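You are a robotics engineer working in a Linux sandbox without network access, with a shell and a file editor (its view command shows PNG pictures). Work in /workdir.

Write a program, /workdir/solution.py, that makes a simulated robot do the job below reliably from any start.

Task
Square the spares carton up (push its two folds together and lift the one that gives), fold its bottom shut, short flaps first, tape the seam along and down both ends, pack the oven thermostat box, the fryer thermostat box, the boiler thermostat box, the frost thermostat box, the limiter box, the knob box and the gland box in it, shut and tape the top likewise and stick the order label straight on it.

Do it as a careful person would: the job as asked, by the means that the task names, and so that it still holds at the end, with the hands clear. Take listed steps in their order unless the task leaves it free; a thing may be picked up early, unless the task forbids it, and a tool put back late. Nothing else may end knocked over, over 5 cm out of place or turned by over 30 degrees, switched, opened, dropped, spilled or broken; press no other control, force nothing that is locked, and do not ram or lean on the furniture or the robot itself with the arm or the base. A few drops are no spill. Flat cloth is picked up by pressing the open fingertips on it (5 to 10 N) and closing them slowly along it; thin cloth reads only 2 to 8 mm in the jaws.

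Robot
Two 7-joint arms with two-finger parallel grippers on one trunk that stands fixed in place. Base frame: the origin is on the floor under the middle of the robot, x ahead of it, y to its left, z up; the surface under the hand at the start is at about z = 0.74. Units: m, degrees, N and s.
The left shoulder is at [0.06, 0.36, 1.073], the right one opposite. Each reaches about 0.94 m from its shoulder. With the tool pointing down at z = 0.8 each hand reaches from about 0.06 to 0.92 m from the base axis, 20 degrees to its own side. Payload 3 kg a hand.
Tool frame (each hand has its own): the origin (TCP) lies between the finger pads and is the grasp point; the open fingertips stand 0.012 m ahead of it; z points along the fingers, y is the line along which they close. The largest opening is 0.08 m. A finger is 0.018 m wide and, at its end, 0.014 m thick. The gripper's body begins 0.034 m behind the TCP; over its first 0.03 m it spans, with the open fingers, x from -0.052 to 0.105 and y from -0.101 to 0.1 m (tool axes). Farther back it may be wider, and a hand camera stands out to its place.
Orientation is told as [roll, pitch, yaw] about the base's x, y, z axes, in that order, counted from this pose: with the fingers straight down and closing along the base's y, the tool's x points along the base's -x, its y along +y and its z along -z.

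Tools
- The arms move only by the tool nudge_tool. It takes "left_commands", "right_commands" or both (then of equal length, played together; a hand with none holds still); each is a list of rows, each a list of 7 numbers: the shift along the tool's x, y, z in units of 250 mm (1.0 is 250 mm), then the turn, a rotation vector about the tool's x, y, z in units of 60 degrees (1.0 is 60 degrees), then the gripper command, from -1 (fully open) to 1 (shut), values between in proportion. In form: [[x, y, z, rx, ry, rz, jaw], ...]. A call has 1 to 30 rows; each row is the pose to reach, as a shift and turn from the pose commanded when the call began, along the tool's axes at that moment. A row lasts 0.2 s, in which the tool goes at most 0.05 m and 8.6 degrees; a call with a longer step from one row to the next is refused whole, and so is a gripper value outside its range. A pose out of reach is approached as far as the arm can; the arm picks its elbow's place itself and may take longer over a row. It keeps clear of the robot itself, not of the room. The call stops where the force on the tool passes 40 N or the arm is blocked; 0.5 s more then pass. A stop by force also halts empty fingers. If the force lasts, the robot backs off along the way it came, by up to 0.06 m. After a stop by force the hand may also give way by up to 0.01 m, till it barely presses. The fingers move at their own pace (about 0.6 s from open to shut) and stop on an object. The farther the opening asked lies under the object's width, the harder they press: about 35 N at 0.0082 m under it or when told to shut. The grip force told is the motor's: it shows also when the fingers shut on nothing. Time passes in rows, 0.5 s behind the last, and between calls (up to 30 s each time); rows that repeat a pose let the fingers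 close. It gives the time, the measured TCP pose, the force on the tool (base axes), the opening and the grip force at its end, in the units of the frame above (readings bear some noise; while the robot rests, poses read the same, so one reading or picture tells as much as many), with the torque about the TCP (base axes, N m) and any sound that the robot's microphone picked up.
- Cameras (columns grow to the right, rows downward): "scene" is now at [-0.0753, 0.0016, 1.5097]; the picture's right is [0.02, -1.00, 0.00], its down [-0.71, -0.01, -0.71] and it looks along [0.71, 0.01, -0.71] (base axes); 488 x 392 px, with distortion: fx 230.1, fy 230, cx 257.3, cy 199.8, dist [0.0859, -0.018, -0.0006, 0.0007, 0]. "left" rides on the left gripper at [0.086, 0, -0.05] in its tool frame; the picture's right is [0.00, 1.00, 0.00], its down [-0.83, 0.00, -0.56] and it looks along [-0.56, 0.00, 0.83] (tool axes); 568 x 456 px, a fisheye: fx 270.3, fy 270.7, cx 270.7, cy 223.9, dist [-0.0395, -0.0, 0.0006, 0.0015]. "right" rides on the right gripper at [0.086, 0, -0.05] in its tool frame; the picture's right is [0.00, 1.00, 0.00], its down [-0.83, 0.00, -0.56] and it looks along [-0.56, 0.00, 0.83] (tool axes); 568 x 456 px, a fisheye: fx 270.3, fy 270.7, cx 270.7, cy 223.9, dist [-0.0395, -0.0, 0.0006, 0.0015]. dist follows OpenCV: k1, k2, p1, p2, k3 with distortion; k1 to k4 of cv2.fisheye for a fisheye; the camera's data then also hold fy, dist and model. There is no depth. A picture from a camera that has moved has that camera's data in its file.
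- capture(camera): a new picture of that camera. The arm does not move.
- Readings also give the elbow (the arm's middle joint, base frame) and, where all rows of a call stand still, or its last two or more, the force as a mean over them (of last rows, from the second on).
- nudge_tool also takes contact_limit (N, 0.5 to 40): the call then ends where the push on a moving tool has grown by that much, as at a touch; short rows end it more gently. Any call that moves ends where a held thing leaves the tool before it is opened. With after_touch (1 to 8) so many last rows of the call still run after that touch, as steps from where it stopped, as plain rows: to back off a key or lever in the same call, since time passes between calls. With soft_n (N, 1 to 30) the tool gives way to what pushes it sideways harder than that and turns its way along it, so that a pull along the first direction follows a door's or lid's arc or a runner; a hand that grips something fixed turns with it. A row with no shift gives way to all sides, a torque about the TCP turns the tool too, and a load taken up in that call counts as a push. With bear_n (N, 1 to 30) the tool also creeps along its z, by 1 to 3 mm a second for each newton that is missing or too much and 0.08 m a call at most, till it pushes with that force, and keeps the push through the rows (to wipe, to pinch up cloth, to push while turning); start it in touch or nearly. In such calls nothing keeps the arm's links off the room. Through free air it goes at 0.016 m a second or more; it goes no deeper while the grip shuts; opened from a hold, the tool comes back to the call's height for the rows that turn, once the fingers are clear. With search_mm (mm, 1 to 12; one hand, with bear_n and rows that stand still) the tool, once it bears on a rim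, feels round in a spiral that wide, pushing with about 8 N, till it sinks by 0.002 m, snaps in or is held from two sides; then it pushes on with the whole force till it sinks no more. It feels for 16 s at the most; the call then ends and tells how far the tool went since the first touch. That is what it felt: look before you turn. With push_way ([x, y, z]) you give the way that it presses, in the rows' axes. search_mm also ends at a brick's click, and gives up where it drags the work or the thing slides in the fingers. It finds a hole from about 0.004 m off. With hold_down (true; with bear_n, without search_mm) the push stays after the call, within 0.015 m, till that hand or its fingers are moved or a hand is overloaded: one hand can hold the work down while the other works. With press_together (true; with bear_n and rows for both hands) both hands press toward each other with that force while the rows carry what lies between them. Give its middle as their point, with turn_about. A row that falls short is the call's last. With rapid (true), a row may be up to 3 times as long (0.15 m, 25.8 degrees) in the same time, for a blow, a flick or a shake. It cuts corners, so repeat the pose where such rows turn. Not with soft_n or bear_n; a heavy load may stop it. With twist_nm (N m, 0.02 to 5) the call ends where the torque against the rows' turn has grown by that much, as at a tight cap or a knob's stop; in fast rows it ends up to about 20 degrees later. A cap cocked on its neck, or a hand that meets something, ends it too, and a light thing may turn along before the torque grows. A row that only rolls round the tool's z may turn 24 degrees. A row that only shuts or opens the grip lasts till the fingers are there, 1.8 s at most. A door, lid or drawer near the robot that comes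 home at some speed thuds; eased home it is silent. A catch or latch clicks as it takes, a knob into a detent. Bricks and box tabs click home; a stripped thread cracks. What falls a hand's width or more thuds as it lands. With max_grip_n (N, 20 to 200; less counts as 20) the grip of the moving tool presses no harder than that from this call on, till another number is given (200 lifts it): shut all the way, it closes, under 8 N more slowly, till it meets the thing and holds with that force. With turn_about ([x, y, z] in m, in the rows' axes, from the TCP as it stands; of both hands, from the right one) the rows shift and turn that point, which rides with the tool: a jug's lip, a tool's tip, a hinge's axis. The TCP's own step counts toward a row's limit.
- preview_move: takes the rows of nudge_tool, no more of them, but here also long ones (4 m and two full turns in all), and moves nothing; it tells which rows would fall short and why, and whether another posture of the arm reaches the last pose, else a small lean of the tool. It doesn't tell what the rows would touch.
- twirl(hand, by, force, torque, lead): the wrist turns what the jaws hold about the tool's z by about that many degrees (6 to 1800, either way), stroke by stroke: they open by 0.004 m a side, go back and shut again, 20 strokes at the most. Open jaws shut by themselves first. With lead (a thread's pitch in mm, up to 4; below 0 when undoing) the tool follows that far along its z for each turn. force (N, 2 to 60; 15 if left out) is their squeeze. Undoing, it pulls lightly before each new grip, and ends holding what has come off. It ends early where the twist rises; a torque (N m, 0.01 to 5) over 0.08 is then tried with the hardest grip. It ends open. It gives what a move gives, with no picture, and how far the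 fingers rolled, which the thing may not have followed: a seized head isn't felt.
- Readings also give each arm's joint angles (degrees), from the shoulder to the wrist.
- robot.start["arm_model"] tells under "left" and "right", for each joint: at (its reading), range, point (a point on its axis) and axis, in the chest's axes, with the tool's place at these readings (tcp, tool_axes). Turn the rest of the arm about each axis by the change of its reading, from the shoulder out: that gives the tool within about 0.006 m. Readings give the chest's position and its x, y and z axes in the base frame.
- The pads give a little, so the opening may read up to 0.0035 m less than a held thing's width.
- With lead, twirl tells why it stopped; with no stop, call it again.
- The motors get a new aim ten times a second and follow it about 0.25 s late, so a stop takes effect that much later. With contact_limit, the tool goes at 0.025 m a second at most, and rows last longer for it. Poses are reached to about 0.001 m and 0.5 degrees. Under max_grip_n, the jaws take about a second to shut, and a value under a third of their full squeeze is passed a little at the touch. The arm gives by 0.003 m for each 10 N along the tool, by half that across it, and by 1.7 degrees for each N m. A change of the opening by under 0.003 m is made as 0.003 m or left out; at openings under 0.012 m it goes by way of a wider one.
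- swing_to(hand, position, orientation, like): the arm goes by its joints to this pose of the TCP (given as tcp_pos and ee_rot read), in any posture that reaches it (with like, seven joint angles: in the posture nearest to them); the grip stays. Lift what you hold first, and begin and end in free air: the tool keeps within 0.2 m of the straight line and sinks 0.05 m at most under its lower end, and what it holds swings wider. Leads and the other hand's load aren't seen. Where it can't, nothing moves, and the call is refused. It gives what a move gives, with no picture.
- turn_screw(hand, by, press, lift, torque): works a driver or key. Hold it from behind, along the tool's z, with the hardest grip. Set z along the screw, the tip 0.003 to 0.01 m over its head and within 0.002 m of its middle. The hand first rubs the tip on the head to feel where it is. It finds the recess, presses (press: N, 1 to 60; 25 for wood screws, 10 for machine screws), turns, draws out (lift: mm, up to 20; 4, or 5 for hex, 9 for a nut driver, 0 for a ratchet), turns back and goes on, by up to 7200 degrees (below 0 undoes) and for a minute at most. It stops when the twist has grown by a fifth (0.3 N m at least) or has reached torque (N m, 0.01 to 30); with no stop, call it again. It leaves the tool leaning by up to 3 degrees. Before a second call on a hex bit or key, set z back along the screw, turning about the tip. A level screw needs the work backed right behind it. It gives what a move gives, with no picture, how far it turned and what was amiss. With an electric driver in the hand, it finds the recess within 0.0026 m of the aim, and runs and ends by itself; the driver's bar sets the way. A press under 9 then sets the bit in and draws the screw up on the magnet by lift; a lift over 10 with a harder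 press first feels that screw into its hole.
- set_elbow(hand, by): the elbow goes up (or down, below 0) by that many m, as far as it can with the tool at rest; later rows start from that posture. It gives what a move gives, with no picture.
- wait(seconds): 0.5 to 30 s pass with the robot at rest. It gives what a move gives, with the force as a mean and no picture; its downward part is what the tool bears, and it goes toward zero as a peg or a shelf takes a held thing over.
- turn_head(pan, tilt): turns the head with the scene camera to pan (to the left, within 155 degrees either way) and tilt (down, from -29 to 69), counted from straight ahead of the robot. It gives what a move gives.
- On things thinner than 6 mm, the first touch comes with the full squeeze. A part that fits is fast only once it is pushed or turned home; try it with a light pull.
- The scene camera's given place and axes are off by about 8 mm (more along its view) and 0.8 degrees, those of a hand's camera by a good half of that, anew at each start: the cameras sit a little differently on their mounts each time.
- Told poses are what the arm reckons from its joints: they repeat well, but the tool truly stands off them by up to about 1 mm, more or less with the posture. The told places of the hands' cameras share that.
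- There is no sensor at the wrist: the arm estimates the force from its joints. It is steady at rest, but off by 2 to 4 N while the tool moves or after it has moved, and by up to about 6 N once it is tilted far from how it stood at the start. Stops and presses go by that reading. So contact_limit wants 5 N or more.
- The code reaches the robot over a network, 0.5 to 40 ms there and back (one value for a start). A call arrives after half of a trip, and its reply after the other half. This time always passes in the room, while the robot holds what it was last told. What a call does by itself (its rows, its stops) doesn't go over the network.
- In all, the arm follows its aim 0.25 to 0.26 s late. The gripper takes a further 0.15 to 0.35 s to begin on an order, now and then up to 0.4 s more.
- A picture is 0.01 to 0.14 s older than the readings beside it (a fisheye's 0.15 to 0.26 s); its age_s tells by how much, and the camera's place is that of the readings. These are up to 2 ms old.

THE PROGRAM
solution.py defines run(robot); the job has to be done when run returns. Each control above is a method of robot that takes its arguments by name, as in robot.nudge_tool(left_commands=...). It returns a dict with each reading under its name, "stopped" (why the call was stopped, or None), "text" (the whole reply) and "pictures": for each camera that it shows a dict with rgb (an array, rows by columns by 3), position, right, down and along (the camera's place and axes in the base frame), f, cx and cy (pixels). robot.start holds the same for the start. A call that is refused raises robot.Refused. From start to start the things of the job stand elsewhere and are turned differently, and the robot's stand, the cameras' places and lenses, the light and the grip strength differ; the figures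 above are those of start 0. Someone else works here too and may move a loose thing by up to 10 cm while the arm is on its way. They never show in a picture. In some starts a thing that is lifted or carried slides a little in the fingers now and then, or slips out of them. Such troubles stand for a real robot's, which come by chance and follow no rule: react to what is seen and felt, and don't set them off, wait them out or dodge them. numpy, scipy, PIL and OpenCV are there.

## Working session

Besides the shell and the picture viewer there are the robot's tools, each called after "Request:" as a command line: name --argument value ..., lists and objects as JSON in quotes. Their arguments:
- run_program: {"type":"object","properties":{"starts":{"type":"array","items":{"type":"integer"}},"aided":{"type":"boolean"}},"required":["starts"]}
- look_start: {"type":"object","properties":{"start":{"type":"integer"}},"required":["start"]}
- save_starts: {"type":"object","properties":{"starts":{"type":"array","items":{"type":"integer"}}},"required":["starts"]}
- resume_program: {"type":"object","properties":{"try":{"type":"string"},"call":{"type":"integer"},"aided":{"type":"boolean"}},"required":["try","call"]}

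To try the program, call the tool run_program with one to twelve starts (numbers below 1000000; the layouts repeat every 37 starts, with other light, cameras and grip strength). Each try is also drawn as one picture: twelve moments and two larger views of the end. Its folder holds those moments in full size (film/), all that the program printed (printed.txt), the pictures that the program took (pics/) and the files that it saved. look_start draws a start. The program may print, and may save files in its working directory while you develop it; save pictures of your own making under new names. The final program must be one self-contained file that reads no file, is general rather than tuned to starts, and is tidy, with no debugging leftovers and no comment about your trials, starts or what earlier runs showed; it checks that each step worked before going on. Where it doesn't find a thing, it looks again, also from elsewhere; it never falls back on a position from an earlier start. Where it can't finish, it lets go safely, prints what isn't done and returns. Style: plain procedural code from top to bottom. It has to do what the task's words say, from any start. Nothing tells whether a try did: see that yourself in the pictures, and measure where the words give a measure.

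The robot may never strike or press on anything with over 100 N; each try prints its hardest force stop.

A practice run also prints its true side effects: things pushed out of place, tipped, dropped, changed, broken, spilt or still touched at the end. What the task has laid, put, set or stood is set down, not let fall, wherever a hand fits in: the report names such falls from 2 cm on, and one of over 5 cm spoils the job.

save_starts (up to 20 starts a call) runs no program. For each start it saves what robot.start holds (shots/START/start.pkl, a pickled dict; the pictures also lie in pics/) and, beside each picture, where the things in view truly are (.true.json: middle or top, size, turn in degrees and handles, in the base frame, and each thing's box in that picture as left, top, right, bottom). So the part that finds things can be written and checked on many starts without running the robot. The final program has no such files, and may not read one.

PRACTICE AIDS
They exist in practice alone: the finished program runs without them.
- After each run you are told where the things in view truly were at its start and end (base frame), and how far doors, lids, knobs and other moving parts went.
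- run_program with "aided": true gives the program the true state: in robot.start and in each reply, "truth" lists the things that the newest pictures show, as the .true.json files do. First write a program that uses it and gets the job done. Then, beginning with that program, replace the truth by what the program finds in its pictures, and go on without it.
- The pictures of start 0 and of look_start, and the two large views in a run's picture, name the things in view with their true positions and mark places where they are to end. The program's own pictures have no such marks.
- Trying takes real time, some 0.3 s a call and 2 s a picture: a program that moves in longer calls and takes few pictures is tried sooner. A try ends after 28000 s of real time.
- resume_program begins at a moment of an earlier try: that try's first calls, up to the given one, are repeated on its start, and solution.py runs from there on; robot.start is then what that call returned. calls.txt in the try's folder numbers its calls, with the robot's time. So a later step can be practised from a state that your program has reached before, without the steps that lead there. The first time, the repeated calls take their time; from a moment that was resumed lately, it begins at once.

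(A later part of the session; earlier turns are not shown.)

```bash
cd /workdir/dev; cat gun.py
```

```text
# ---------------------------------------------------------------- the tape gun

ROLLER, ROLLER_R = A(-0.182, -0.035, 0), 0.0125  # the roller's middle, from the grip, and its radius
BRACE = rot(Y, -19)  # with the hand tilted so, the handle's tail rests under the wrist and the gun cannot tip
TAIL = 0.052  # how far the roller goes down each end of the carton


def pried():
    """By how many degrees the gun's handle has levered the jaws apart."""
    return max(0, (opening('right') - 0.022) / 0.00033)


def holds_gun():
    return S.armed and 0.017 < opening('right') < 0.034


def gun_grip(z):
    return at(S.gun[0], z), upright(S.gun[1]) @ BRACE


def feeder():
    """The label feeder, and the label that stands out from it."""
    middle, heading = S.label
    return [Block(middle + 0.026 * way(heading), heading, (0.118, 0.12, 0.076)), Block(middle, heading, (0.114, 0.076, 0.076))]


def find_gun():
    place, yaw = S.gun
    views = look_down('right', place + 0.04 * way(yaw), yaw, 0.97)
    S.gun, S.label = find_on_right('tape gun', gun_in, views), label_in(views) or S.label
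    return S.gun


def slide_gun(to, heading):
    """Shift the gun along the table by the top of its handle."""
    place, yaw = S.gun
    over('right', place, upright(yaw), 0.042, height=0.95)
    go(right=(at(place, 0.82), upright(yaw)), step=0.03)
    go(right=(at(place, 0.787), upright(yaw)), step=0.01, hold=1, options={'contact_limit': 12})
    grip('right', 0, max_grip_n=200)
    need(0.015 < opening('right') < 0.026, 'the tape gun was not in the jaws')
    go(right=(at(to, 0.787), upright(heading)), step=0.006, turn=3, hold=1)
    grip('right', 0.042)
    shift('right', 0.04 * Z)
    S.gun = to, heading


def clear_the_fold():
    """Slide the gun off if its roll lies where the right hand comes down on the flat carton's fold."""
    def room(place, yaw):
        gap, aside, _ = (place + rot(Z, yaw) @ HUB - at(S.flat, 0)) @ rot(Z, S.flat[2]) - A(LONG + WIDE, -0.018, 0)
        return np.hypot(max(gap - 0.038, 0), max(abs(aside) - 0.036, 0)) - 0.053

    def free(place, yaw):
        rim = [HUB + 0.053 * way(angle) for angle in range(0, 360, 30)]
        rest = A((-0.11, 0.011, 0), (-0.11, -0.011, 0), (0, -0.044, 0), (0.1, -0.042, 0), (0.19, -0.046, 0))
        return clearance(at(place, 0.76) + np.vstack([rim, rest]) @ rot(Z, yaw).T, feeder() + [flat_block()]) > 0.004

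    place, yaw = find_gun()
    if room(place, yaw) < 0.003:
        moves = sorted(product(np.arange(-0.1, 0.11, 0.02), np.arange(-0.06, 0.005, 0.01), (0, -10, -20, -30)),
                       key=lambda move: np.hypot(*move[:2]) - 0.001 * move[2])
        places = ((place + A(x, y, 0), yaw + turn) for x, y, turn in moves)
        to = next((to for to in places if room(*to) > 0.012 and free(*to)), None)
        print('   gun off', to and (mm(to[0] - place), to[1] - yaw))  #DEV
        need(to, 'the tape gun is in the way')
        S.home = S.home or S.gun
        slide_gun(*to)


def take_gun():
    """Pick the gun up, after sliding it aside if the palm would meet the label feeder."""
    place, yaw = find_gun()
    S.home = S.home or S.gun
    (p, R), leftward = gun_grip(0.769), way(yaw + 90)
    aside = next((d for d in np.arange(0, 0.06, 0.01) if clearance(hand_points(0.06) @ R.T + p + d * leftward, feeder()) > 0.006), 0.06)
    print('   aside', aside)  #DEV
    if aside:
        slide_gun(place + aside * leftward, yaw)
    else:
        over('right', place, upright(yaw), 0.06, height=0.95)
    go(right=gun_grip(0.815), jaws={'right': 0.06})
    go(right=gun_grip(0.769), step=0.012, hold=1, options={'contact_limit': 12})
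    grip('right', 0, 4, max_grip_n=200)
    S.armed = 0.017 < opening('right') < 0.026
    need(S.armed, 'the tape gun was not in the jaws')
    snap('gun gripped', 'scene'); print('   force', S.reply['right_finger_force'])  #DEV
    go(right=gun_grip(0.95), step=0.02)
    need(holds_gun(), 'the tape gun slipped out')


def lay_gun_down():
    p, R = S.aim['right']
    high = max(p[2], S.top + 0.25)
    go(right=[(at(p, high), R), (A(np.clip(p[0], 0.52, 0.7), min(p[1], S.centre[1] - 0.2), high), R)])
    settle('right')
    go(right=[gun_grip(1.02), gun_grip(0.85)])
    go(right=gun_grip(0.79), step=0.012)
    snap('gun back', 'scene')  #DEV
    p, R = gun_grip(0.7695)
    with suppress(Trouble):
        go(right=(p - 0.002 * way(S.gun[1]), R), step=0.005, hold=1)
    grip('right', 0.06)
    S.armed = False
    shift('right', 0.06 * Z)


def put_gun_back():
    """Lay the gun down where it was picked up, and slide it to where it belongs."""
    if holds_gun():
        lay_gun_down()
    place, yaw = find_gun()
    if np.linalg.norm(place - S.home[0]) > 0.015 or abs(yaw - S.home[1]) > 10:
        slide_gun(*S.home)
    S.home = None


def tape():
    """Run the gun up the far end, along the seam and down the near end, and cut the tape there. Tells if the strip stayed whole."""
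    centre, top, along = S.centre, S.top, way(near(S.yaw, 0, 180))
    end, leftward, roller = LONG + CARD, np.cross(Z, along), ROLLER.copy()
    wall, now = end + ROLLER_R, A(end + 0.03, 0.03, 3, 0)

    def gun(x, z, slope, sag):
        R = rot(leftward, -slope) @ np.column_stack([Z, along, leftward])
        return at(centre + x * along, top + z) - R @ roller, R @ BRACE @ rot(Z, -sag)

    def roll(*keys, step=0.005, sag=0.0):
        rows, S.heard = [], ''
        for key in np.column_stack([keys, np.full(len(keys), sag)]):
            count = max(np.linalg.norm(key[:2] - now[:2]) / step, abs(key[2:] - now[2:]).sum() / 5, 1)
            rows.extend(np.linspace(now, key, int(np.ceil(count)) + 1)[1:])
            now[:] = key
        play({'right': [gun(*row) for row in rows + rows[-1:]]})
        print('  ', np.round(now[:2] * 1000), np.round(now[2:]), opening('right'), np.round(1000 * lag('right'), 1), S.heard[7:], '|', *np.round(S.reply['right_joint angles']).astype(int))  #DEV
        return S.heard

    p, R = gun(*now)
    go(right=[(at(S.aim['right'][0], 1.12), S.aim['right'][1]), (p - 0.16 * leftward + 0.03 * Z, R), (p, R)])
    settle('right', -4)
    roll((end + 0.03, -TAIL, 3), step=0.02)
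    go(left=(at(centre + 0.08 * along + 0.3 * leftward, top + 0.13), leaning(-leftward, 88)), hold=1)
    slide = slide_in_jaws(look('left'))
    need(abs(slide) < 0.012, 'the tape gun has slid in the jaws')
    roller[0] += slide * (abs(slide) > 0.003)
    hold_shut()
    creep = np.interp(S.reply['right_finger_force'], (20, 38), (0.012, 0.002))  # a weak grip yields and has to be followed up
    for press in (0.018, 0.024, 0.03):
        roll((end + 0.03, now[1], 3), (end + 0.03, -TAIL, 3), step=0.02)
        roll((wall - press, -TAIL, 3), step=0.003)
        if 'rip' in roll((wall - press - creep, -0.008, 3)):
            break
    else:
        raise Trouble('the tape did not stick')
    sounds = roll((wall - 0.02, 0.0145, 3), (end - 0.012, 0.007, 10))
    for _ in range(3):
        slack = 0.005 + lag('right')[2]
        if abs(slack) > 0.0015:
            roller[0] += slack
            sounds += roll((now[0] - 0.002, 0.007, 10))
    sounds += roll((end - 0.07, 0.007, 10))

    R = leaning(-leftward, 58)
    stand = touching(at(centre - 0.035 * along + 0.056 * leftward, top), R, -0.009)[0]
    shift('left', 0.04 * Z, step=0.01)
    go(left=[(at(centre - 0.115 * along + 0.17 * leftward, top + 0.1), S.aim['left'][1]), (stand + 0.05 * Z, R)], jaws={'left': 0.08})
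    go(left=(stand - 0.013 * Z, R), step=0.008, hold=1)
    sounds += roll((0.008 - end, 0.007, 10), step=0.012)
    whole = 'rip' in S.heard

    sounds += roll((-end - 0.005, 0.0155, 10), (-end - 0.018, 0.0135, 10), (-end - 0.018, 0.0095, 50), (-end - 0.018, 0.001, 96), step=0.01)
    sag = pried()
    roll((-end - 0.018, -0.0065, 96), step=0.004, sag=sag)
    free, down = lag('right'), ''
    for touch in np.arange(-0.001, 0.02, 0.0015) - wall:
        down += roll((touch, -0.0065, 96), step=0.004, sag=sag)
        if 'rip' in down or (lag('right') - free) @ along > 0.002:
            break
    down += roll((touch, -0.035, 96), sag=sag)
    whole &= 'rip' in down and 'snap' not in sounds + down
    sounds = roll((touch, 0.003 - TAIL, 96), sag=sag)
    sag = pried()
    sounds += roll((touch - 0.001, 0.001 - TAIL, 62), sag=sag)
    for slope, deeper in ((48, 0), (44, 0), (40, 0), (37, 0), (35, 0.002), (33, 0.005), (33, 0.009)):
        sounds += roll((touch - 0.001 + deeper, now[1] - 0.0006, slope), sag=sag)
        if slope <= 40 and sounds.rfind('snap') > sounds.rfind('rip'):
            break
    need('snap' in sounds or not whole, 'the tape was not cut')
    roll((-end - 0.06, now[1], slope), step=0.008, sag=sag)
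    roll((-end - 0.045, 0.03, 8), step=0.02)
    shift('left', 0.05 * Z, step=0.01)
    st('taped', 'bt'[S.top < 0.9]); print('   whole', whole)  #DEV
    return whole
```

```bash
cd /workdir/dev; cat steps.py; cat label.py
```

```text
# ---------------------------------------------------------------- the job, step by step

def find_flat_carton():
    park()
    flat = flat_carton_in(look('scene'))
    for hand in SIDE:
        if flat is None:
            flat = flat_carton_in(look_down(hand, A(0.6, 0.08 * SIDE[hand], 0)))
            park()
    need(flat is not None, 'the flat carton is not to be seen')
    return flat


def look_over():
    """Find everything, true the cameras up on the flat carton and choose the working spot."""
    flat = find_flat_carton()
    views = look('scene')
    for hand, side in SIDE.items():
        for x, y, turn, height in ((-0.05, 0.05, 0, 1.05), (0.03, 0.1, -90, 0.95), (0.04, 0.03, -180, 1.05), (-0.02, 0.27, 0, 1.12)):
            views += look_down(hand, at(flat, 0) + A(x, side * y, 0), side * turn, height)
        park()
    S.flat = adjust_cameras(views, flat)
    chk_flat()  #DEV
    S.corner = table_corner(views)
    print('   corner', mm(S.corner))  #DEV
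    S.gun, S.label = find_on_right('tape gun', gun_in, views[-1:]), find_on_right('label', label_in, views[-1:])
    S.spot = A(0.635, max(-0.01, S.gun[0][1] + 0.31), 0)


def square_carton():
    if S.top is None:
        seen = find_flat_carton()
        if np.linalg.norm(seen[:2] - S.flat[:2]) > 0.004 or abs(seen[2] - S.flat[2]) > 1.5:
            S.flat = fit(look_down('left', at(seen, 0) - 0.05 * X, 0, 1.05), flat_carton, seen, A(0.02, 0.02, 5)).values
            chk_flat()  #DEV
        find_boxes(list(BOXES))
        clear_away()
        park()
        clear_the_fold()
        square_up()
        S.centre, S.yaw, S.top = S.spot, 90, BOTTOM_UP
    _, seen = find_carton(skew=15)
    need(abs(seen[3]) < 25 and abs(near(S.yaw, 90, 180) - 90) < 20, 'the carton is not square')


def fold_flaps():
    """Short flaps first; each long flap is then creased over them, and keeps them down."""
    if S.top == BOTTOM_UP and not short_flaps_down(find_carton(skew=15)[0]):
        crease_shorts()
    for _ in range(6):
        views, seen = bring_to(90)
        down = short_flaps_down(views)
        angles = [long_flap_angle(views, seen, far) for far in (False, True)]
        chk_flaps(angles)  #DEV
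        if min(angles) > 30 and down:
            return
        need(down or max(angles) < 25, 'a short flap is not under the long ones')
        crease_long(angles[0] > 30, 70 if down else 40 if S.top == BOTTOM_UP else 0)
    raise Trouble('the flaps do not stay folded')


def tape_seam():
    """A strip that broke or does not cover the seam is taped over."""
    if S.home:
        attempt(put_gun_back)
    for again in (False, True):
        bring_to(0)
        attempt(take_gun)
        whole = tape()
        attempt(put_gun_back)
        tails()  #DEV
        if (whole or again) and seam_is_taped(find_carton()[0]):
            return
    raise Trouble('the seam is not covered')


def turn_over():
    if S.top == BOTTOM_UP:
        bring_to(0)
        flip()
    bring_to(0)
    splay()
    views, seen = bring_to(90)
    print('   splayed', [round(long_flap_angle(views, seen, far)) for far in (False, True)])  #DEV
    need(all(long_flap_angle(views, seen, far) < 10 for far in (False, True)), 'a long flap hangs over the opening')


def pack_boxes():
    """The four thermostats go on the floor in two rows, the small boxes on top of them."""
    bring_to(90)
    find_boxes(list(S.boxes))
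    for name in [name for name in BOXES if name in S.boxes]:
        pack(name)


def put_label_on():
    label = label_on_carton()
    if not label:
        bring_to(0)
        take_label()
        attempt(lay_label)
        let_label_go()
        label = label_on_carton()
    need(label, 'the label is not on the carton')
    press_label(*label)
    label = label_on_carton()
    park()
    need(label, 'the label did not stay on the carton')
    print(f'The label lies {abs(near(label[1] - S.yaw, 0, 180)):.1f} degrees off the seam.')


def withdraw():
    """Set down what the hands hold, except for the tape gun, and take them away from whatever they touch."""
    S.armed = holds_gun()
    for hand in SIDE:
        with suppress(Trouble):
            if S.jaw[hand] == 0 and opening(hand) > 0.01 and not (hand == 'right' and S.armed):
                lower(hand, S.aim[hand][0][2] - TABLE)
                grip(hand, 0.08, max_grip_n=200)
            shift(hand, -0.03 * S.aim[hand][1][:, 2], step=0.01)
            go(**{hand: (at(S.aim[hand][0], max(S.aim[hand][0][2], ABOVE)), S.aim[hand][1])}, step=0.02)
        with suppress(S.robot.Refused):
            settle(hand)


def attempt(step, tries=3):
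    """Run a step; when it fails, withdraw and begin it again."""
    for left in reversed(range(tries)):
        try:
            return step()
        except (Trouble, S.robot.Refused) as trouble:
            print(f'{step.__name__}: {trouble}')
            dev_trouble(trouble)  #DEV
            withdraw()
            need(left, str(trouble))


STEPS = (('find the things', look_over), ('square the carton up', square_carton), ('fold the bottom shut', fold_flaps),
         ('tape the bottom', tape_seam), ('turn the carton over', turn_over), ('pack the boxes', pack_boxes),
         ('fold the top shut', fold_flaps), ('tape the top', tape_seam), ('stick the label on', put_label_on))


def run(robot):
    begin(robot)
    for index, (_, step) in enumerate(STEPS):
        if not dev_stage(index): continue  #DEV
        try:
            attempt(step)
        except Trouble:
            if S.home:
                with suppress(Trouble):
                    attempt(put_gun_back)
            print('Not done: ' + '; '.join(what for what, _ in STEPS[index:]) + '.')
            return
    if UNTIL > 8: finale()  #DEV
    print('The carton is packed, taped and labelled.')


# ---------------------------------------------------------------- the label

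LABEL_GRIP = A(-0.052, -0.030, 0)  # where it is pinched, from its middle


def sideways(heading, dip):
    """Tool axes of a hand that points along heading, dip degrees down, and closes from above and below."""
    z, x = way(heading) * cos(dip) - Z * sin(dip), way(heading + 90)
    return np.column_stack([x, np.cross(z, x), z])


def label_pinch():
    """Where the label is pinched, and at what angle to its length: as nearly across it as the arm reaches."""
    centre, heading = S.label
    p = at(centre, LABEL_Z + 0.005) + rot(Z, heading) @ LABEL_GRIP
    return p, next((angle for angle in (75, 68, 61) if posture('right', p + 0.015 * X, sideways(heading + angle, 33)) is not None), 54)


def take_label():
    """Pinch the corner that stands out from the feeder and peel the label off."""
    _, heading = S.label = find_on_right('label', label_in, look_down('right', *S.label, 0.98))
    p, angle = label_pinch()
    before, R = p - 0.035 * way(heading + 25), sideways(heading + angle, 33)
    print('   pinch', angle)  #DEV
    go(right=[(at(S.aim['right'][0], 1.02), S.aim['right'][1]), (at(before, 1.0), R)], jaws={'right': 0.03})
    settle('right')
    go(right=(before, R), step=0.03)
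    go(right=(p, R), step=0.01, hold=1)
    lb('in')  #DEV
    grip('right', 0, 3, max_grip_n=20)
    lb('shut')  #DEV
    go(right=[(p + 0.035 * Z, R), (p + 0.105 * Z + 0.02 * way(heading), R), (p + 0.145 * Z + 0.02 * way(heading), R)], step=0.005)
    lb('up')  #DEV


def on_flap_middle(x, y, z):
    """A point counted from the middle of the right top flap, x along the seam."""
    return at(S.centre, S.top) + rot(Z, near(S.yaw, 0, 180)) @ A(x, y - WIDE / 2, z)


def lay_label():
    """Lower the label until its far end lies on the right flap; lift and turn it until it is seen to lie straight."""
    _, angle = label_pinch()
    heading = near(S.yaw, 0, 180) - 1.7  # it swings left as it is let go
    target = on_flap_middle(0.003, 0.005 - 0.0004 * (75 - angle), 0)  # the palm has to stay clear of the wall
    p, R = target + 0.022 * Z + rot(Z, heading) @ LABEL_GRIP, sideways(heading + angle - 1, 0)
    go(right=[(at(S.aim['right'][0], 1.0), S.aim['right'][1]), (at(p - 0.12 * R[:, 2], 1.0), R)])
    settle('right')
    go(right=(p + 0.05 * Z, R), step=0.03)
    over('left', on_flap_middle(0.05, 0.03, 0), upright(heading), height=1.06)
    for _ in range(4):
        go(right=[(p + 0.03 * Z, R), (p, R)], step=0.005, hold=2)
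        seen = label_in(look('left'), S.top + 0.006, around(target, 0.08), 0.016)
        need(seen, 'the label is not in the fingers')
        print('   laid', mm(seen[0] - target), round(seen[1] - heading, 1))  #DEV
        if abs(heading - seen[1]) < 1.5 and np.linalg.norm((target - seen[0])[:2]) < 0.005:
            return
        shift('right', 0.03 * Z, step=0.005)
        turn = rot(Z, heading - seen[1])
        p, R = at(target + turn @ (p - seen[0]), p[2]), turn @ R
    go(right=[(p + 0.03 * Z, R), (p, R)], step=0.005, hold=2)


def let_label_go():
    """Hold the label's far half down with two fingertips and draw the other hand off it."""
    (p, R), heading = S.aim['right'], near(S.yaw, 0, 180)
    P = leaning(way(heading - 90), 25)

    def thumb(z):
        return touching(on_flap_middle(0.03, 0.013, z), P, -0.009)

    go(left=[(on_flap_middle(0.03, 0.1, 0.2), S.aim['left'][1]), thumb(0.1)], jaws={'left': 0.025})
    settle('left')
    go(left=thumb(0.02), step=0.02)
    go(left=thumb(-0.003), step=0.005, hold=1)
    lb('pressed')  #DEV
    grip('right', 0.013)
    go(right=(p + 0.006 * Z, R), jaws={'right': 0.02}, hold=3)
    lb('open')  #DEV
    go(right=(p + 0.008 * Z - 0.036 * R[:, 2], R), step=0.004)
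    lb('out')  #DEV
    go(right=[(p + up * Z - back * R[:, 2], R) for up, back in ((0.04, 0.06), (0.14, 0.16))], step=0.03)
    shift('left', 0.03 * Z, step=0.01)


def label_on_carton():
    find_carton()
    return label_in(look_down('left', S.centre - 0.04 * X, 0, 1.05), S.top, around(S.centre, 0.1))


def press_label(centre, heading):
    """Press the label on along its middle and then along its sides; wiping would drag the carton."""
    def spot(x, z):
        return at(centre + x * way(heading), S.top + z), upright(heading)

    go(left=spot(0.046, 0.04), jaws={'left': 0})
    for width, direction in ((0, -1), (0.04, 1)):
        dabs = product(direction * np.linspace(-0.044, 0.044, 5), (0.02, 0.016, 0.012, 0.009, 0.009, 0.02, 0.02))
        go(left=[spot(*dab) for dab in dabs], jaws={'left': width}, step=0.024)
```

```bash
cd /workdir/dev; cat vision.py see.py
```

```text
# ---------------------------------------------------------------- seeing

PAINTS = {'red': (-15, 13, 0.42), 'orange': (15, 37, 0.7), 'yellow': (39, 66, 0.66),  # hue from, to; least saturation in the shade
          'green': (111, 155, 0.48), 'blue': (200, 240, 0.38), 'purple': (250, 312, 0.24)}
Prism = namedtuple('Prism', 'colour corners edges')  # corners: one end face, then the other; edges: those to use, or None for all
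Fit = namedtuple('Fit', 'values share')  # share: how much of the outline was seen where it should be


def view_of(camera, picture):
    rgb = cv2.GaussianBlur(picture['rgb'].astype(np.float32) / 255, (0, 0), 0.6)
    return SimpleNamespace(camera=camera, lens=picture, rgb=rgb, hsv=cv2.cvtColor(rgb, cv2.COLOR_RGB2HSV), masks={})


def look(*cameras):
    replies = [S.robot.capture(camera=camera) for camera in cameras]
    for camera, reply in zip(cameras, replies): record(camera, reply)  #DEV
    return [view_of(camera, reply['pictures'][camera]) for camera, reply in zip(cameras, replies)]


def look_down(hand, p, yaw=0, height=1.14):
    """The view of an upright hand from above p."""
    over(hand, p, upright(yaw), 0.08, height=height)
    grip(hand, 0.08, 1)
    return look(hand)


def placed(view, mounts=None):
    """The camera's place and axes, corrected for how it sits on its mount."""
    mount = (mounts or S.mounts).get(view.camera, np.zeros(6))
    axes = np.column_stack([view.lens[key] for key in ('right', 'down', 'along')])
    return view.lens['position'] + axes @ mount[:3], axes @ cv2.Rodrigues(mount[3:])[0]


def project(view, points, mounts=None):
    (eye, axes), lens = placed(view, mounts), view.lens
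    q, k = (points - eye) @ axes, lens['dist']
    if lens['model'] == 'fisheye':
        off = np.hypot(q[..., 0], q[..., 1]) + 1e-9
        t = np.arctan2(off, q[..., 2])
        xy = q[..., :2] * (t * np.polyval([*k[3::-1], 1], t * t) / off)[..., None]
    else:
        a, b = np.moveaxis(np.clip(q[..., :2] / np.maximum(q[..., 2:], 1e-3), -1.4, 1.4), -1, 0)
        r = a * a + b * b
        s = np.polyval([k[4], k[1], k[0], 1], r)
        xy = np.stack([a * s + 2 * k[2] * a * b + k[3] * (r + 2 * a * a), b * s + 2 * k[3] * a * b + k[2] * (r + 2 * b * b)], -1)
    return xy * A(lens['f'], lens['fy']) + A(lens['cx'], lens['cy'])


def in_sight(view, uv):
    """Which pixels lie in the picture and, for a hand's camera, within its round and clear of the palm."""
    rows, columns = view.rgb.shape[:2]
    inside = (uv > 3).all(-1) & (uv < (columns - 4, rows - 4)).all(-1)
    if view.camera == 'scene':
        return inside
    return inside & (np.linalg.norm(uv - (view.lens['cx'], view.lens['cy']), axis=-1) < 0.99 * view.lens['f']) & (uv[..., 1] < 0.82 * rows)


def sample(image, uv):
    return cv2.remap(image, uv.astype(np.float32), None, cv2.INTER_LINEAR)


def grid(area, z, step):
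    """Points at height z all over an area (x from, to, y from, to)."""
    x, y = np.meshgrid(np.arange(*area[:2], step), np.arange(*area[2:], step))
    return np.stack([x, y, np.full_like(x, z)], -1)


def matching(view, low, high, pale):
    """How well each pixel keeps to a range of hues and a least saturation, from 0 to 1."""
    hue, saturation, value = np.moveaxis(view.hsv, -1, 0)
    pale = np.minimum(pale, 0.26 * np.percentile(value, 99) / (value + 0.001))  # colours look paler in the glare of a lamp
    margins = [((high - low) / 2 - np.abs(near(hue - (low + high) / 2, 0))) / 6, (saturation - pale) / 0.1, (value - 0.06) / 0.03]
    return np.clip(0.5 + np.min(margins, axis=0), 0, 1).astype(np.float32)


def card_mask(view):
    """What is brown, and as brown as the carton in the middle of the table looks in this light."""
    match, uv = matching(view, 10, 48, 0.33), project(view, grid((0.5, 0.8, -0.2, 0.2), TABLE + 0.02, 0.01))
    card = sample(view.hsv, uv)[in_sight(view, uv) & (sample(match, uv) > 0.5)]
    if len(card) > 10:
        offset = view.hsv - np.median(card, axis=0) * np.float32((1, 0.72, 1))
        match = np.minimum(match, np.clip(0.5 + np.minimum((9 - offset[..., 0]) / 6, offset[..., 1] / 0.1), 0, 1))
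    return match


def paint_mask(view, paint):
    """What has this paint; a label counts with the paint round it."""
    match = matching(view, *PAINTS[paint])
    blobs = cv2.morphologyEx(np.uint8(match > 0.5), cv2.MORPH_CLOSE, np.ones((3, 3)))
    for hull in map(cv2.convexHull, cv2.findContours(blobs, cv2.RETR_LIST, cv2.CHAIN_APPROX_SIMPLE)[0]):
        if cv2.arcLength(hull, True) < 0.4 * view.lens['f'] / (view.lens['position'][2] - TABLE - 0.04):
            cv2.fillPoly(match, [hull], 1)
    return match


def mask(view, colour):
    """How well each pixel matches a colour; white counts in doublings of brightness."""
    if colour not in view.masks:
        view.masks[colour] = (paint_mask(view, colour) if colour in PAINTS else card_mask(view) if colour == 'card'
                              else np.log2(view.rgb.min(2) + 0.04))
    return view.masks[colour]


def block(centre, yaw, size, z=TABLE):
    """The corners of a block that stands at height z."""
    foot = at(centre, z) + (A((1, -1, 0), (1, 1, 0), (-1, 1, 0), (-1, -1, 0)) * size / 2) @ rot(Z, yaw).T
    return np.vstack([foot, foot + size[2] * Z])


def outline(view, corners):
    """The edges of a prism that bound it in the picture, as pairs of corner numbers."""
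    count, eye, middle = len(corners) // 2, placed(view)[0], corners.mean(0)
    ring, axis = np.arange(count), corners[count] - corners[0]
    normals = np.cross(corners[(ring + 1) % count] - corners[ring], axis)
    normals *= np.sign(((corners[ring] - middle) * normals).sum(1))[:, None]
    front = ((eye - corners[ring]) * normals).sum(1) > 0
    ends = (eye - corners[0]) @ axis < 0, (eye - corners[count]) @ axis > 0
    return ([(i + end * count, (i + 1) % count + end * count) for end in (0, 1) for i in ring if front[i] != ends[end]]
            + [(i, i + count) for i in ring if front[i] != front[i - 1]])


def edge_marks(view, prism, radius):
    """Points of a prism's outline (as weights of its corners), the outward normals, and where along them the picture has that edge."""
    uv, weights = project(view, prism.corners), []
    for i, j in outline(view, prism.corners):
        if prism.edges is None or (i, j) in prism.edges:
            count = int(np.clip(np.linalg.norm(uv[i] - uv[j]) / 4, 1, 30))
            for t in 0.05 + 0.9 * (np.arange(count) + 0.5) / count:
                weights.append([(1 - s) * np.eye(len(uv))[i] + s * np.eye(len(uv))[j] for s in (t, t + 0.01)])
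    weights = np.reshape(weights, (-1, 2, len(uv)))
    weights = weights[in_sight(view, project(view, weights[:, 0] @ prism.corners))]
    if not len(weights):
        return weights[:, 0], np.zeros((0, 2)), np.zeros(0), 0
    here, ahead = np.moveaxis(project(view, weights @ prism.corners), 1, 0)
    normals = (ahead - here)[:, ::-1] * (1, -1)
    inward = project(view, 0.99 * weights[:, 0] @ prism.corners + 0.01 * prism.corners.mean(0)) - here
    normals *= (-np.sign((normals * inward).sum(1)) / (np.linalg.norm(normals, axis=1) + 1e-9))[:, None]
    offsets = np.arange(-radius - 3, radius + 3.1, 0.5)
    line = here[:, None] + offsets[:, None] * normals[:, None]
    drop = correlate1d(sample(mask(view, prism.colour), line), [1, 1, 1, 1, 1, 0, 0, 0, -1, -1, -1, -1, -1], axis=1) / 5
    best = np.argmax(np.where(np.abs(offsets) <= radius, drop - 0.15 * np.abs(offsets) / radius, -1), axis=1)
    steep = np.square(np.gradient(sample(view.rgb, line), axis=1)).sum(2) ** 2 * (np.abs(offsets - offsets[best][:, None]) <= 2) + 1e-20
    spots = (here * normals).sum(1) + steep @ offsets / steep.sum(1)
    found = drop[np.arange(len(best)), best] > 0.35
    return weights[found, 0], normals[found], spots[found], len(found)


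def fit(views, model, start, spread, reach=0.02, mounts=lambda values: {}):
    """Adjust a model's values, from start and by about spread, until its outline lies on edges found within reach of it."""
    values = np.array(start, float)
    scales = [view.lens['f'] / np.linalg.norm(model(values)[0].corners.mean(0) - view.lens['position']) for view in views]

    def misses(values):
        prisms = model(values)
        return np.concatenate([((project(view, weights @ prisms[k].corners, mounts(values)) * normals).sum(1) - spots) / radius
                               for view, k, radius, weights, normals, spots, _ in marks])

    for within in (reach, reach / 2, reach / 4, 0.002):
        S.mounts.update(mounts(values))
        radii = [max(3, round(within * scale)) for scale in scales]
        marks = [(view, k, radius, *edge_marks(view, prism, radius)) for view, radius in zip(views, radii) for k, prism in enumerate(model(values))]
        for strict in (1.5, 3, 4):
            miss = misses(values)
            slopes = np.column_stack([misses(values + 1e-3 * step) - miss for step in np.diag(spread)]) / 1e-3
            trust = 9 / (1 + (strict * miss) ** 2)
            values = values - spread * np.linalg.solve(slopes.T * trust @ slopes + np.eye(len(values)), slopes.T @ (trust * miss) + (values - start) / spread)
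    S.mounts.update(mounts(values))
    return Fit(values, (np.abs(misses(values)) < 0.5).sum() / max(12, sum(mark[-1] for mark in marks)))


def best_fit(views, model, starts, spread, reach=0.02, enough=1):
    """The best of the fits from several starts, or the first that is good enough."""
    best = Fit(None, -1)
    for start in starts:
        best = max(best, fit(views, model, start, spread, reach), key=lambda found: found.share)
        if best.share > enough:
            break
    return best


def patches(views, colour, z, size, area, count=3, other=()):
    """The middles of the patches of about this size that stand out most in a colour, at height z in an area.
    What has one of the other colours is left out."""
    points, match, found = grid(area, z, 0.004), 0, []
    for view in views:
        uv = project(view, points)
        seen = in_sight(view, uv).astype(np.float32)
        for paint in other:
            seen *= sample(mask(view, paint), uv) < 0.5
        inner, outer = (cv2.GaussianBlur(seen * sample(mask(view, colour), uv), (0, 0), sigma) / (cv2.GaussianBlur(seen, (0, 0), sigma) + 1e-6)
                        for sigma in (size / 0.016, size / 0.006))
        match = match + (inner - outer) * cv2.GaussianBlur(seen, (0, 0), size / 0.016)
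    while len(found) < count and match.max() > 0.06:
        found.append(at(points.reshape(-1, 3)[match.argmax()], 0))
        match[np.linalg.norm(points - at(found[-1], z), axis=-1) < size] = 0
    return found


# ---------------------------------------------------------------- finding the things

def flat_carton(v):
    """The outer edges of the flat carton's upper flaps; the short ones slope down to the left fold."""
    prisms = []
    for side, rim in ((1, [(1, 2), (5, 6)]), (-1, [(3, 0), (7, 4)])):
        long, short = (block(at(v, 0) + rot(Z, v[2]) @ A(along, side * (0.051 + depth / 2), 0), v[2], A(length, depth, CARD), TABLE + 0.01)
                       for along, length, depth in ((0.085, 0.233, 0.085), (-0.12, 0.163, 0.0825)))
        prisms += [Prism('card', long, rim + [(0, 1), (4, 5)]), Prism('card', short - 0.006 * np.outer([0, 0, 1, 1] * 2, Z), [(2, 3), (6, 7)])]
    return prisms


def flat_carton_in(views):
    """The middle and turn of the flat carton, or None."""
    starts = [(*p[:2], yaw) for p in patches(views, 'card', TABLE + 0.01, 0.3, (0.4, 0.92, -0.45, 0.5), 2) for yaw in range(-170, 0, 20)]
    found = best_fit(views, flat_carton, starts, A(0.05, 0.05, 20), 0.05, 0.9)
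    return A(*found.values[:2], near(found.values[2], -90, 180)) if found.share > 0.5 else None


def adjust_cameras(views, flat):
    """Work out from several views of the flat carton how the cameras sit on their mounts, and where it truly lies."""
    cameras = sorted({view.camera for view in views})
    spread = np.r_[0.02, 0.02, 3, np.ravel([A(0.003, 0.003, 0.005, 0.005, 0.005, 0.005) * (2 if camera == 'scene' else 1) for camera in cameras])]
    found = fit(views, flat_carton, np.r_[flat, np.zeros(6 * len(cameras))], spread, 0.035, lambda v: dict(zip(cameras, v[3:].reshape(-1, 6))))
    print('   cameras', round(found.share, 2), *[mm(m) for m in S.mounts.values()])  #DEV
    if found.share < 0.8:
        S.mounts.clear()
        raise Trouble('the views of the flat carton do not agree')
    return found.values[:3]


def standing_carton(v):
    """The upright edges of the walls and the edges that rest on the table, for a place, a turn and a skew."""
    def ring(long, wide, z):
        return at(v, z) + A((1, -1), (1, 1), (-1, 1), (-1, -1)) @ A((LONG + long) * way(v[2]), (WIDE + wide) * way(v[2] + 90 + v[3]))

    return [Prism('card', np.vstack([ring(0.0023, 0.0023, z) for z in (S.top - 0.1, S.top - 0.008)]), [(i, i + 4) for i in range(4)]),
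            Prism('card', np.vstack([ring(0.0012, 0.003, z) for z in (TABLE + 0.002, S.top)]), [(i, (i + 1) % 4) for i in range(4)])]


def see_carton(views, skew=3):
    """Note where the standing carton is in these views; gives its place, turn and skew as they appear, or None."""
    offsets = sorted(product(np.arange(-0.12, 0.13, 0.04), repeat=2), key=lambda offset: np.hypot(*offset))
    starts = [(*(S.centre[:2] + offset), S.yaw + turn, 0) for offset in offsets for turn in (0, 90, 25, -25, 65, -65)]
    found = best_fit(views, standing_carton, starts, A(0.03, 0.03, 15, skew), 0.03, 0.72)
    if found.share > 0.6:
        S.centre, S.yaw = at(found.values, 0), found.values[2] + found.values[3] * (skew < 5 and abs(sin(found.values[2])) > 0.7)
        chk_carton(found)  #DEV
        return found.values


def find_carton(skew=3):
    """Stand back and look at the carton from both sides."""
    for aside in (0, 0.08, -0.08):
        stand_back(aside * X)
        views = look('left', 'right')
        seen = see_carton(views, skew)
        if seen is not None:
            return views, seen
    raise Trouble('the carton is not standing where it should')


def long_flap_angle(views, seen, far):
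    """How far the long flap that is away from the robot, or toward it, is folded in."""
    along, inn = way(seen[2]), way(near(seen[2] + 90 + seen[3], 180 * far, 180))

    def flap(v):
        out, face = inn * sin(v[0]) + Z * cos(v[0]), Z * sin(v[0]) - inn * cos(v[0])
        end = at(seen, S.top - CARD) - WIDE * inn + A(0 * out, FLAP * out, FLAP * out + CARD * face, CARD * face)
        return [Prism('card', np.vstack([end - (LONG - 0.003) * along, end + (LONG - 0.003) * along]), [(0, 1), (2, 3), (4, 5), (6, 7), (1, 5), (2, 6)])]

    return best_fit(views, flap, [[angle] for angle in range(-15, 65, 6)], A(10), 0.008).values[0]


def short_flaps_down(views):
    """Whether each side view has an edge where its short flap ends when it lies level."""
    steps = []
    for view in views:
        inn = inward(view.camera, way(S.yaw))
        strip = np.linspace(-0.015, 0.015, 9)[:, None, None] * np.cross(Z, inn) + np.arange(-0.03, 0.02, 0.002)[:, None] * inn
        colours = np.log(sample(view.rgb, project(view, at(S.centre, S.top - 0.002) + (FLAP - LONG) * inn + strip)) + 0.04)
        steps.append(np.median(np.abs(colours[:, 6:] - colours[:, :-6]).max(axis=(1, 2))))
    print('   shorts', np.round(steps, 2))  #DEV
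    return min(steps) > 0.4


def seam_is_taped(views):
    """Whether the seam is covered from end to end by something of a deeper colour than the flaps beside it."""
    along = way(S.yaw)
    points = at(S.centre, S.top) + np.linspace(-0.11, 0.11, 23)[:, None] * along + A(-0.055, -0.01, 0.01, 0.055)[:, None, None] * np.cross(Z, along)
    depths = [sample(view.hsv[..., 1], project(view, points)) for view in views]
    covered = np.any([depth[1:3].min(0) > np.median(depth[::3]) + 0.08 for depth in depths], axis=0)
    print('   seam', covered.mean(), [np.round([d[1:3].min(), np.median(d[1:3]), np.median(d[::3])], 2) for d in depths])  #DEV
    return covered.mean() > 0.85


def box_model(name, size, depth=1.0):
    """A box's outline down to a share of its height, for its sides may be too dark to show its colour."""
    return lambda v: [Prism(BOXES[name][0], block(v, v[2], A(1, 1, depth) * size, TABLE + (1 - depth) * size[2]), None)]


def in_the_open(view, place):
    """Whether what is seen at this place stands out on the dark table, and is no part of the carton or of the tape gun."""
    gun = Block(S.gun[0] + rot(Z, S.gun[1]) @ A(0.042, 0.017, 0), S.gun[1], (0.307, 0.125, 0.058))
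    carton, p = packing_carton() if S.top else flat_block(), at(place, TABLE + 0.03)
    rings = p + A(0.018, 0.06)[:, None, None] * np.array([way(angle) for angle in range(0, 360, 30)])
    inner, outer = np.median(sample(view.hsv[..., 2], project(view, rings)), axis=1)
    return inner > outer and clearance(np.linspace(p, view.lens['position'], 40), [gun, carton]) > 0.002


def box_in(views, name, area):
    """The box that fits the views best within an area, lying on whichever face, and how well it does."""
    colour, a, b, c = BOXES[name]
    best, last = (0, None), S.boxes.get(name)
    places = patches(views, colour, TABLE + 0.035, 0.06, area, 8, () if colour in PAINTS else PAINTS)
    places = [place for place in places if in_the_open(views[0], place)][:3]
    plain = ([(*last.centre[:2], last.yaw)] if last else []) + [(*place[:2], yaw) for place in places for yaw in range(0, 180, 30)]
    shaken = [(*(place + 0.015 * way(aside))[:2], yaw) for place in places[:2] for aside in range(0, 360, 90) for yaw in range(15, 180, 30)]
    for starts, (size, doubt), depth in product((plain, shaken), (((a, b, c), 0), ((c, b, a), 0.15), ((c, a, b), 0.15)), (1, 0.01)):
        if best[0] < (0.93 if starts is plain else 0.8) - doubt:
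            found = best_fit(views, box_model(name, size, depth), starts, A(0.02, 0.02, 40), 0.014, 0.93)
            if found.share - doubt > best[0] and in_the_open(views[0], found.values):
                best = found.share - doubt, Block(at(found.values, 0), found.values[2], size)
    return best


def find_boxes(names, least=0.5):
    """Look down on the left part of the table, from one place after another, until these boxes have been seen well."""
    best = dict.fromkeys(names, (least, None))
    for tried, (x, y, yaw) in enumerate(((0.6, 0.32, 0), (0.72, 0.3, -60), (0.55, 0.16, 0), (0.62, 0.5, -100))):
        unsure = [name for name in names if best[name][0] < (0.82 if tried < 2 else 0.62) or not best[name][1]]
        views = look_down('left', A(x, y, 0), yaw) if unsure else []
        for name in unsure:
            best[name] = max(best[name], box_in(views, name, (0.44, 0.97, -0.2, 0.64)), key=lambda found: found[0])
            chk_box(name, *best[name], 0.005)  #DEV
    for name, (_, box) in best.items():
        need(box, f'the {name} box is not to be seen')
        S.boxes[name] = box


def lying_gun(v):
    """The red hub and handle of the tape gun, for the place of its grip and its turn."""
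    hub, handle = (at(v, 0) + rot(Z, v[2]) @ offset for offset in (at(HUB, 0.794), -0.045 * X))
    ring = hub + 0.037 * np.array([way(angle) for angle in range(0, 360, 15)])
    return [Prism('red', np.vstack([ring - 0.003 * Z, ring]), None),
            Prism('red', block(handle, v[2], A(0.13, 0.021, 0.022), 0.76), [(1, 2), (2, 3), (3, 0), (5, 6), (6, 7), (7, 4)])]


def gun_in(views):
    """The place of the gun's grip and its turn, or None."""
    hubs = patches(views, 'red', 0.794, 0.08, (0.44, 0.97, -0.62, 0))
    starts = [(*(hub - 0.082 * way(yaw + 19))[:2], yaw) for hub in hubs for yaw in (0, 12, -12, 24, -24, 36, -36, 48, -48)]
    found = best_fit(views, lying_gun, starts, A(0.02, 0.02, 15), 0.015, 0.95)
    if found.share > 0.8:
        chk_gun(found)  #DEV
        return at(found.values, 0), found.values[2]


def slide_in_jaws(views):
    """How far the held gun has slid along its handle."""
    p, R = pose('right')

    def handle(v):
        return [Prism('red', p + block(A(0.053 + v[0], v[1]), 0, A(0.113, 0.021, 0.025), -0.013) @ BRACE @ R.T, None)]

    found = best_fit(views, handle, [(slide, 0) for slide in (0, -0.03, -0.06)], A(0.02, 0.005), enough=0.7)
    print('   slide', mm(found.values), round(found.share, 2)); gun_truth('gun start')  #DEV
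    need(found.share > 0.42, 'the tape gun does not sit well in the jaws')
    return found.values[0]


def label_in(views, z=LABEL_Z, area=(0.45, 0.9, -0.7, -0.22), raised=0.0):
    """The middle of the label and the way its long side runs, or None. Its near end may be raised."""
    def sheet(v):
        return [Prism('white', block(v, v[2], A(0.114 - raised / 8, 0.076, 0.0002), z) + raised * np.outer([0, 0, 1, 1] * 2, Z), None)]

    tries = product(patches(views, 'white', z, 0.09, area), (0, 25, -25, 50, -50, 75, -75), (0, -0.02, 0.02))
    found = best_fit(views, sheet, [(*(p + d * way(heading))[:2], heading) for p, heading, d in tries], A(0.02, 0.02, 30), 0.02, 0.95)
    if found.share > (0.65 if raised else 0.75) and in_sight(views[0], project(views[0], sheet(found.values)[0].corners)).all():
        chk_label(found)  #DEV
        return at(found.values, 0), near(found.values[2], 0, 180)


def around(p, reach):
    return np.repeat(p[:2], 2) + reach * A(-1, 1, -1, 1)


def find_on_right(what, thing_in, views):
    """Find a thing in these views, or else by looking down on the right part of the table from other places."""
    found = thing_in(views)
    for x, y, yaw in ((0.6, -0.36, 0), (0.68, -0.25, -30), (0.55, -0.5, 20)):
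        found = found or thing_in(look_down('right', A(x, y, 0), yaw))
    need(found, f'the {what} is not to be seen')
    return found


def table_corner(views):
    """The table's front left corner, from the pale rim that runs round its top."""
    def rim(across, offsets, along, stretch):
        points = TABLE * Z + offsets[:, None, None] * across + stretch[:, None] * along
        votes = 0
        for view in views:
            uv = project(view, points)
            bright, seen = sample(mask(view, 'white'), uv), in_sight(view, uv)
            ridge = bright - np.maximum(np.roll(bright, 4, 0), np.roll(bright, -4, 0))
            votes = votes + (np.clip(ridge, 0, 0.5) * seen).sum(1)
        return offsets[4 + votes[4:-4].argmax()]

    return A(rim(X, np.arange(0.34, 0.6, 0.005), Y, np.arange(-0.4, 0.45, 0.01)), rim(Y, np.arange(0.42, 0.8, 0.005), X, np.arange(0.52, 0.9, 0.01)), 0)
```

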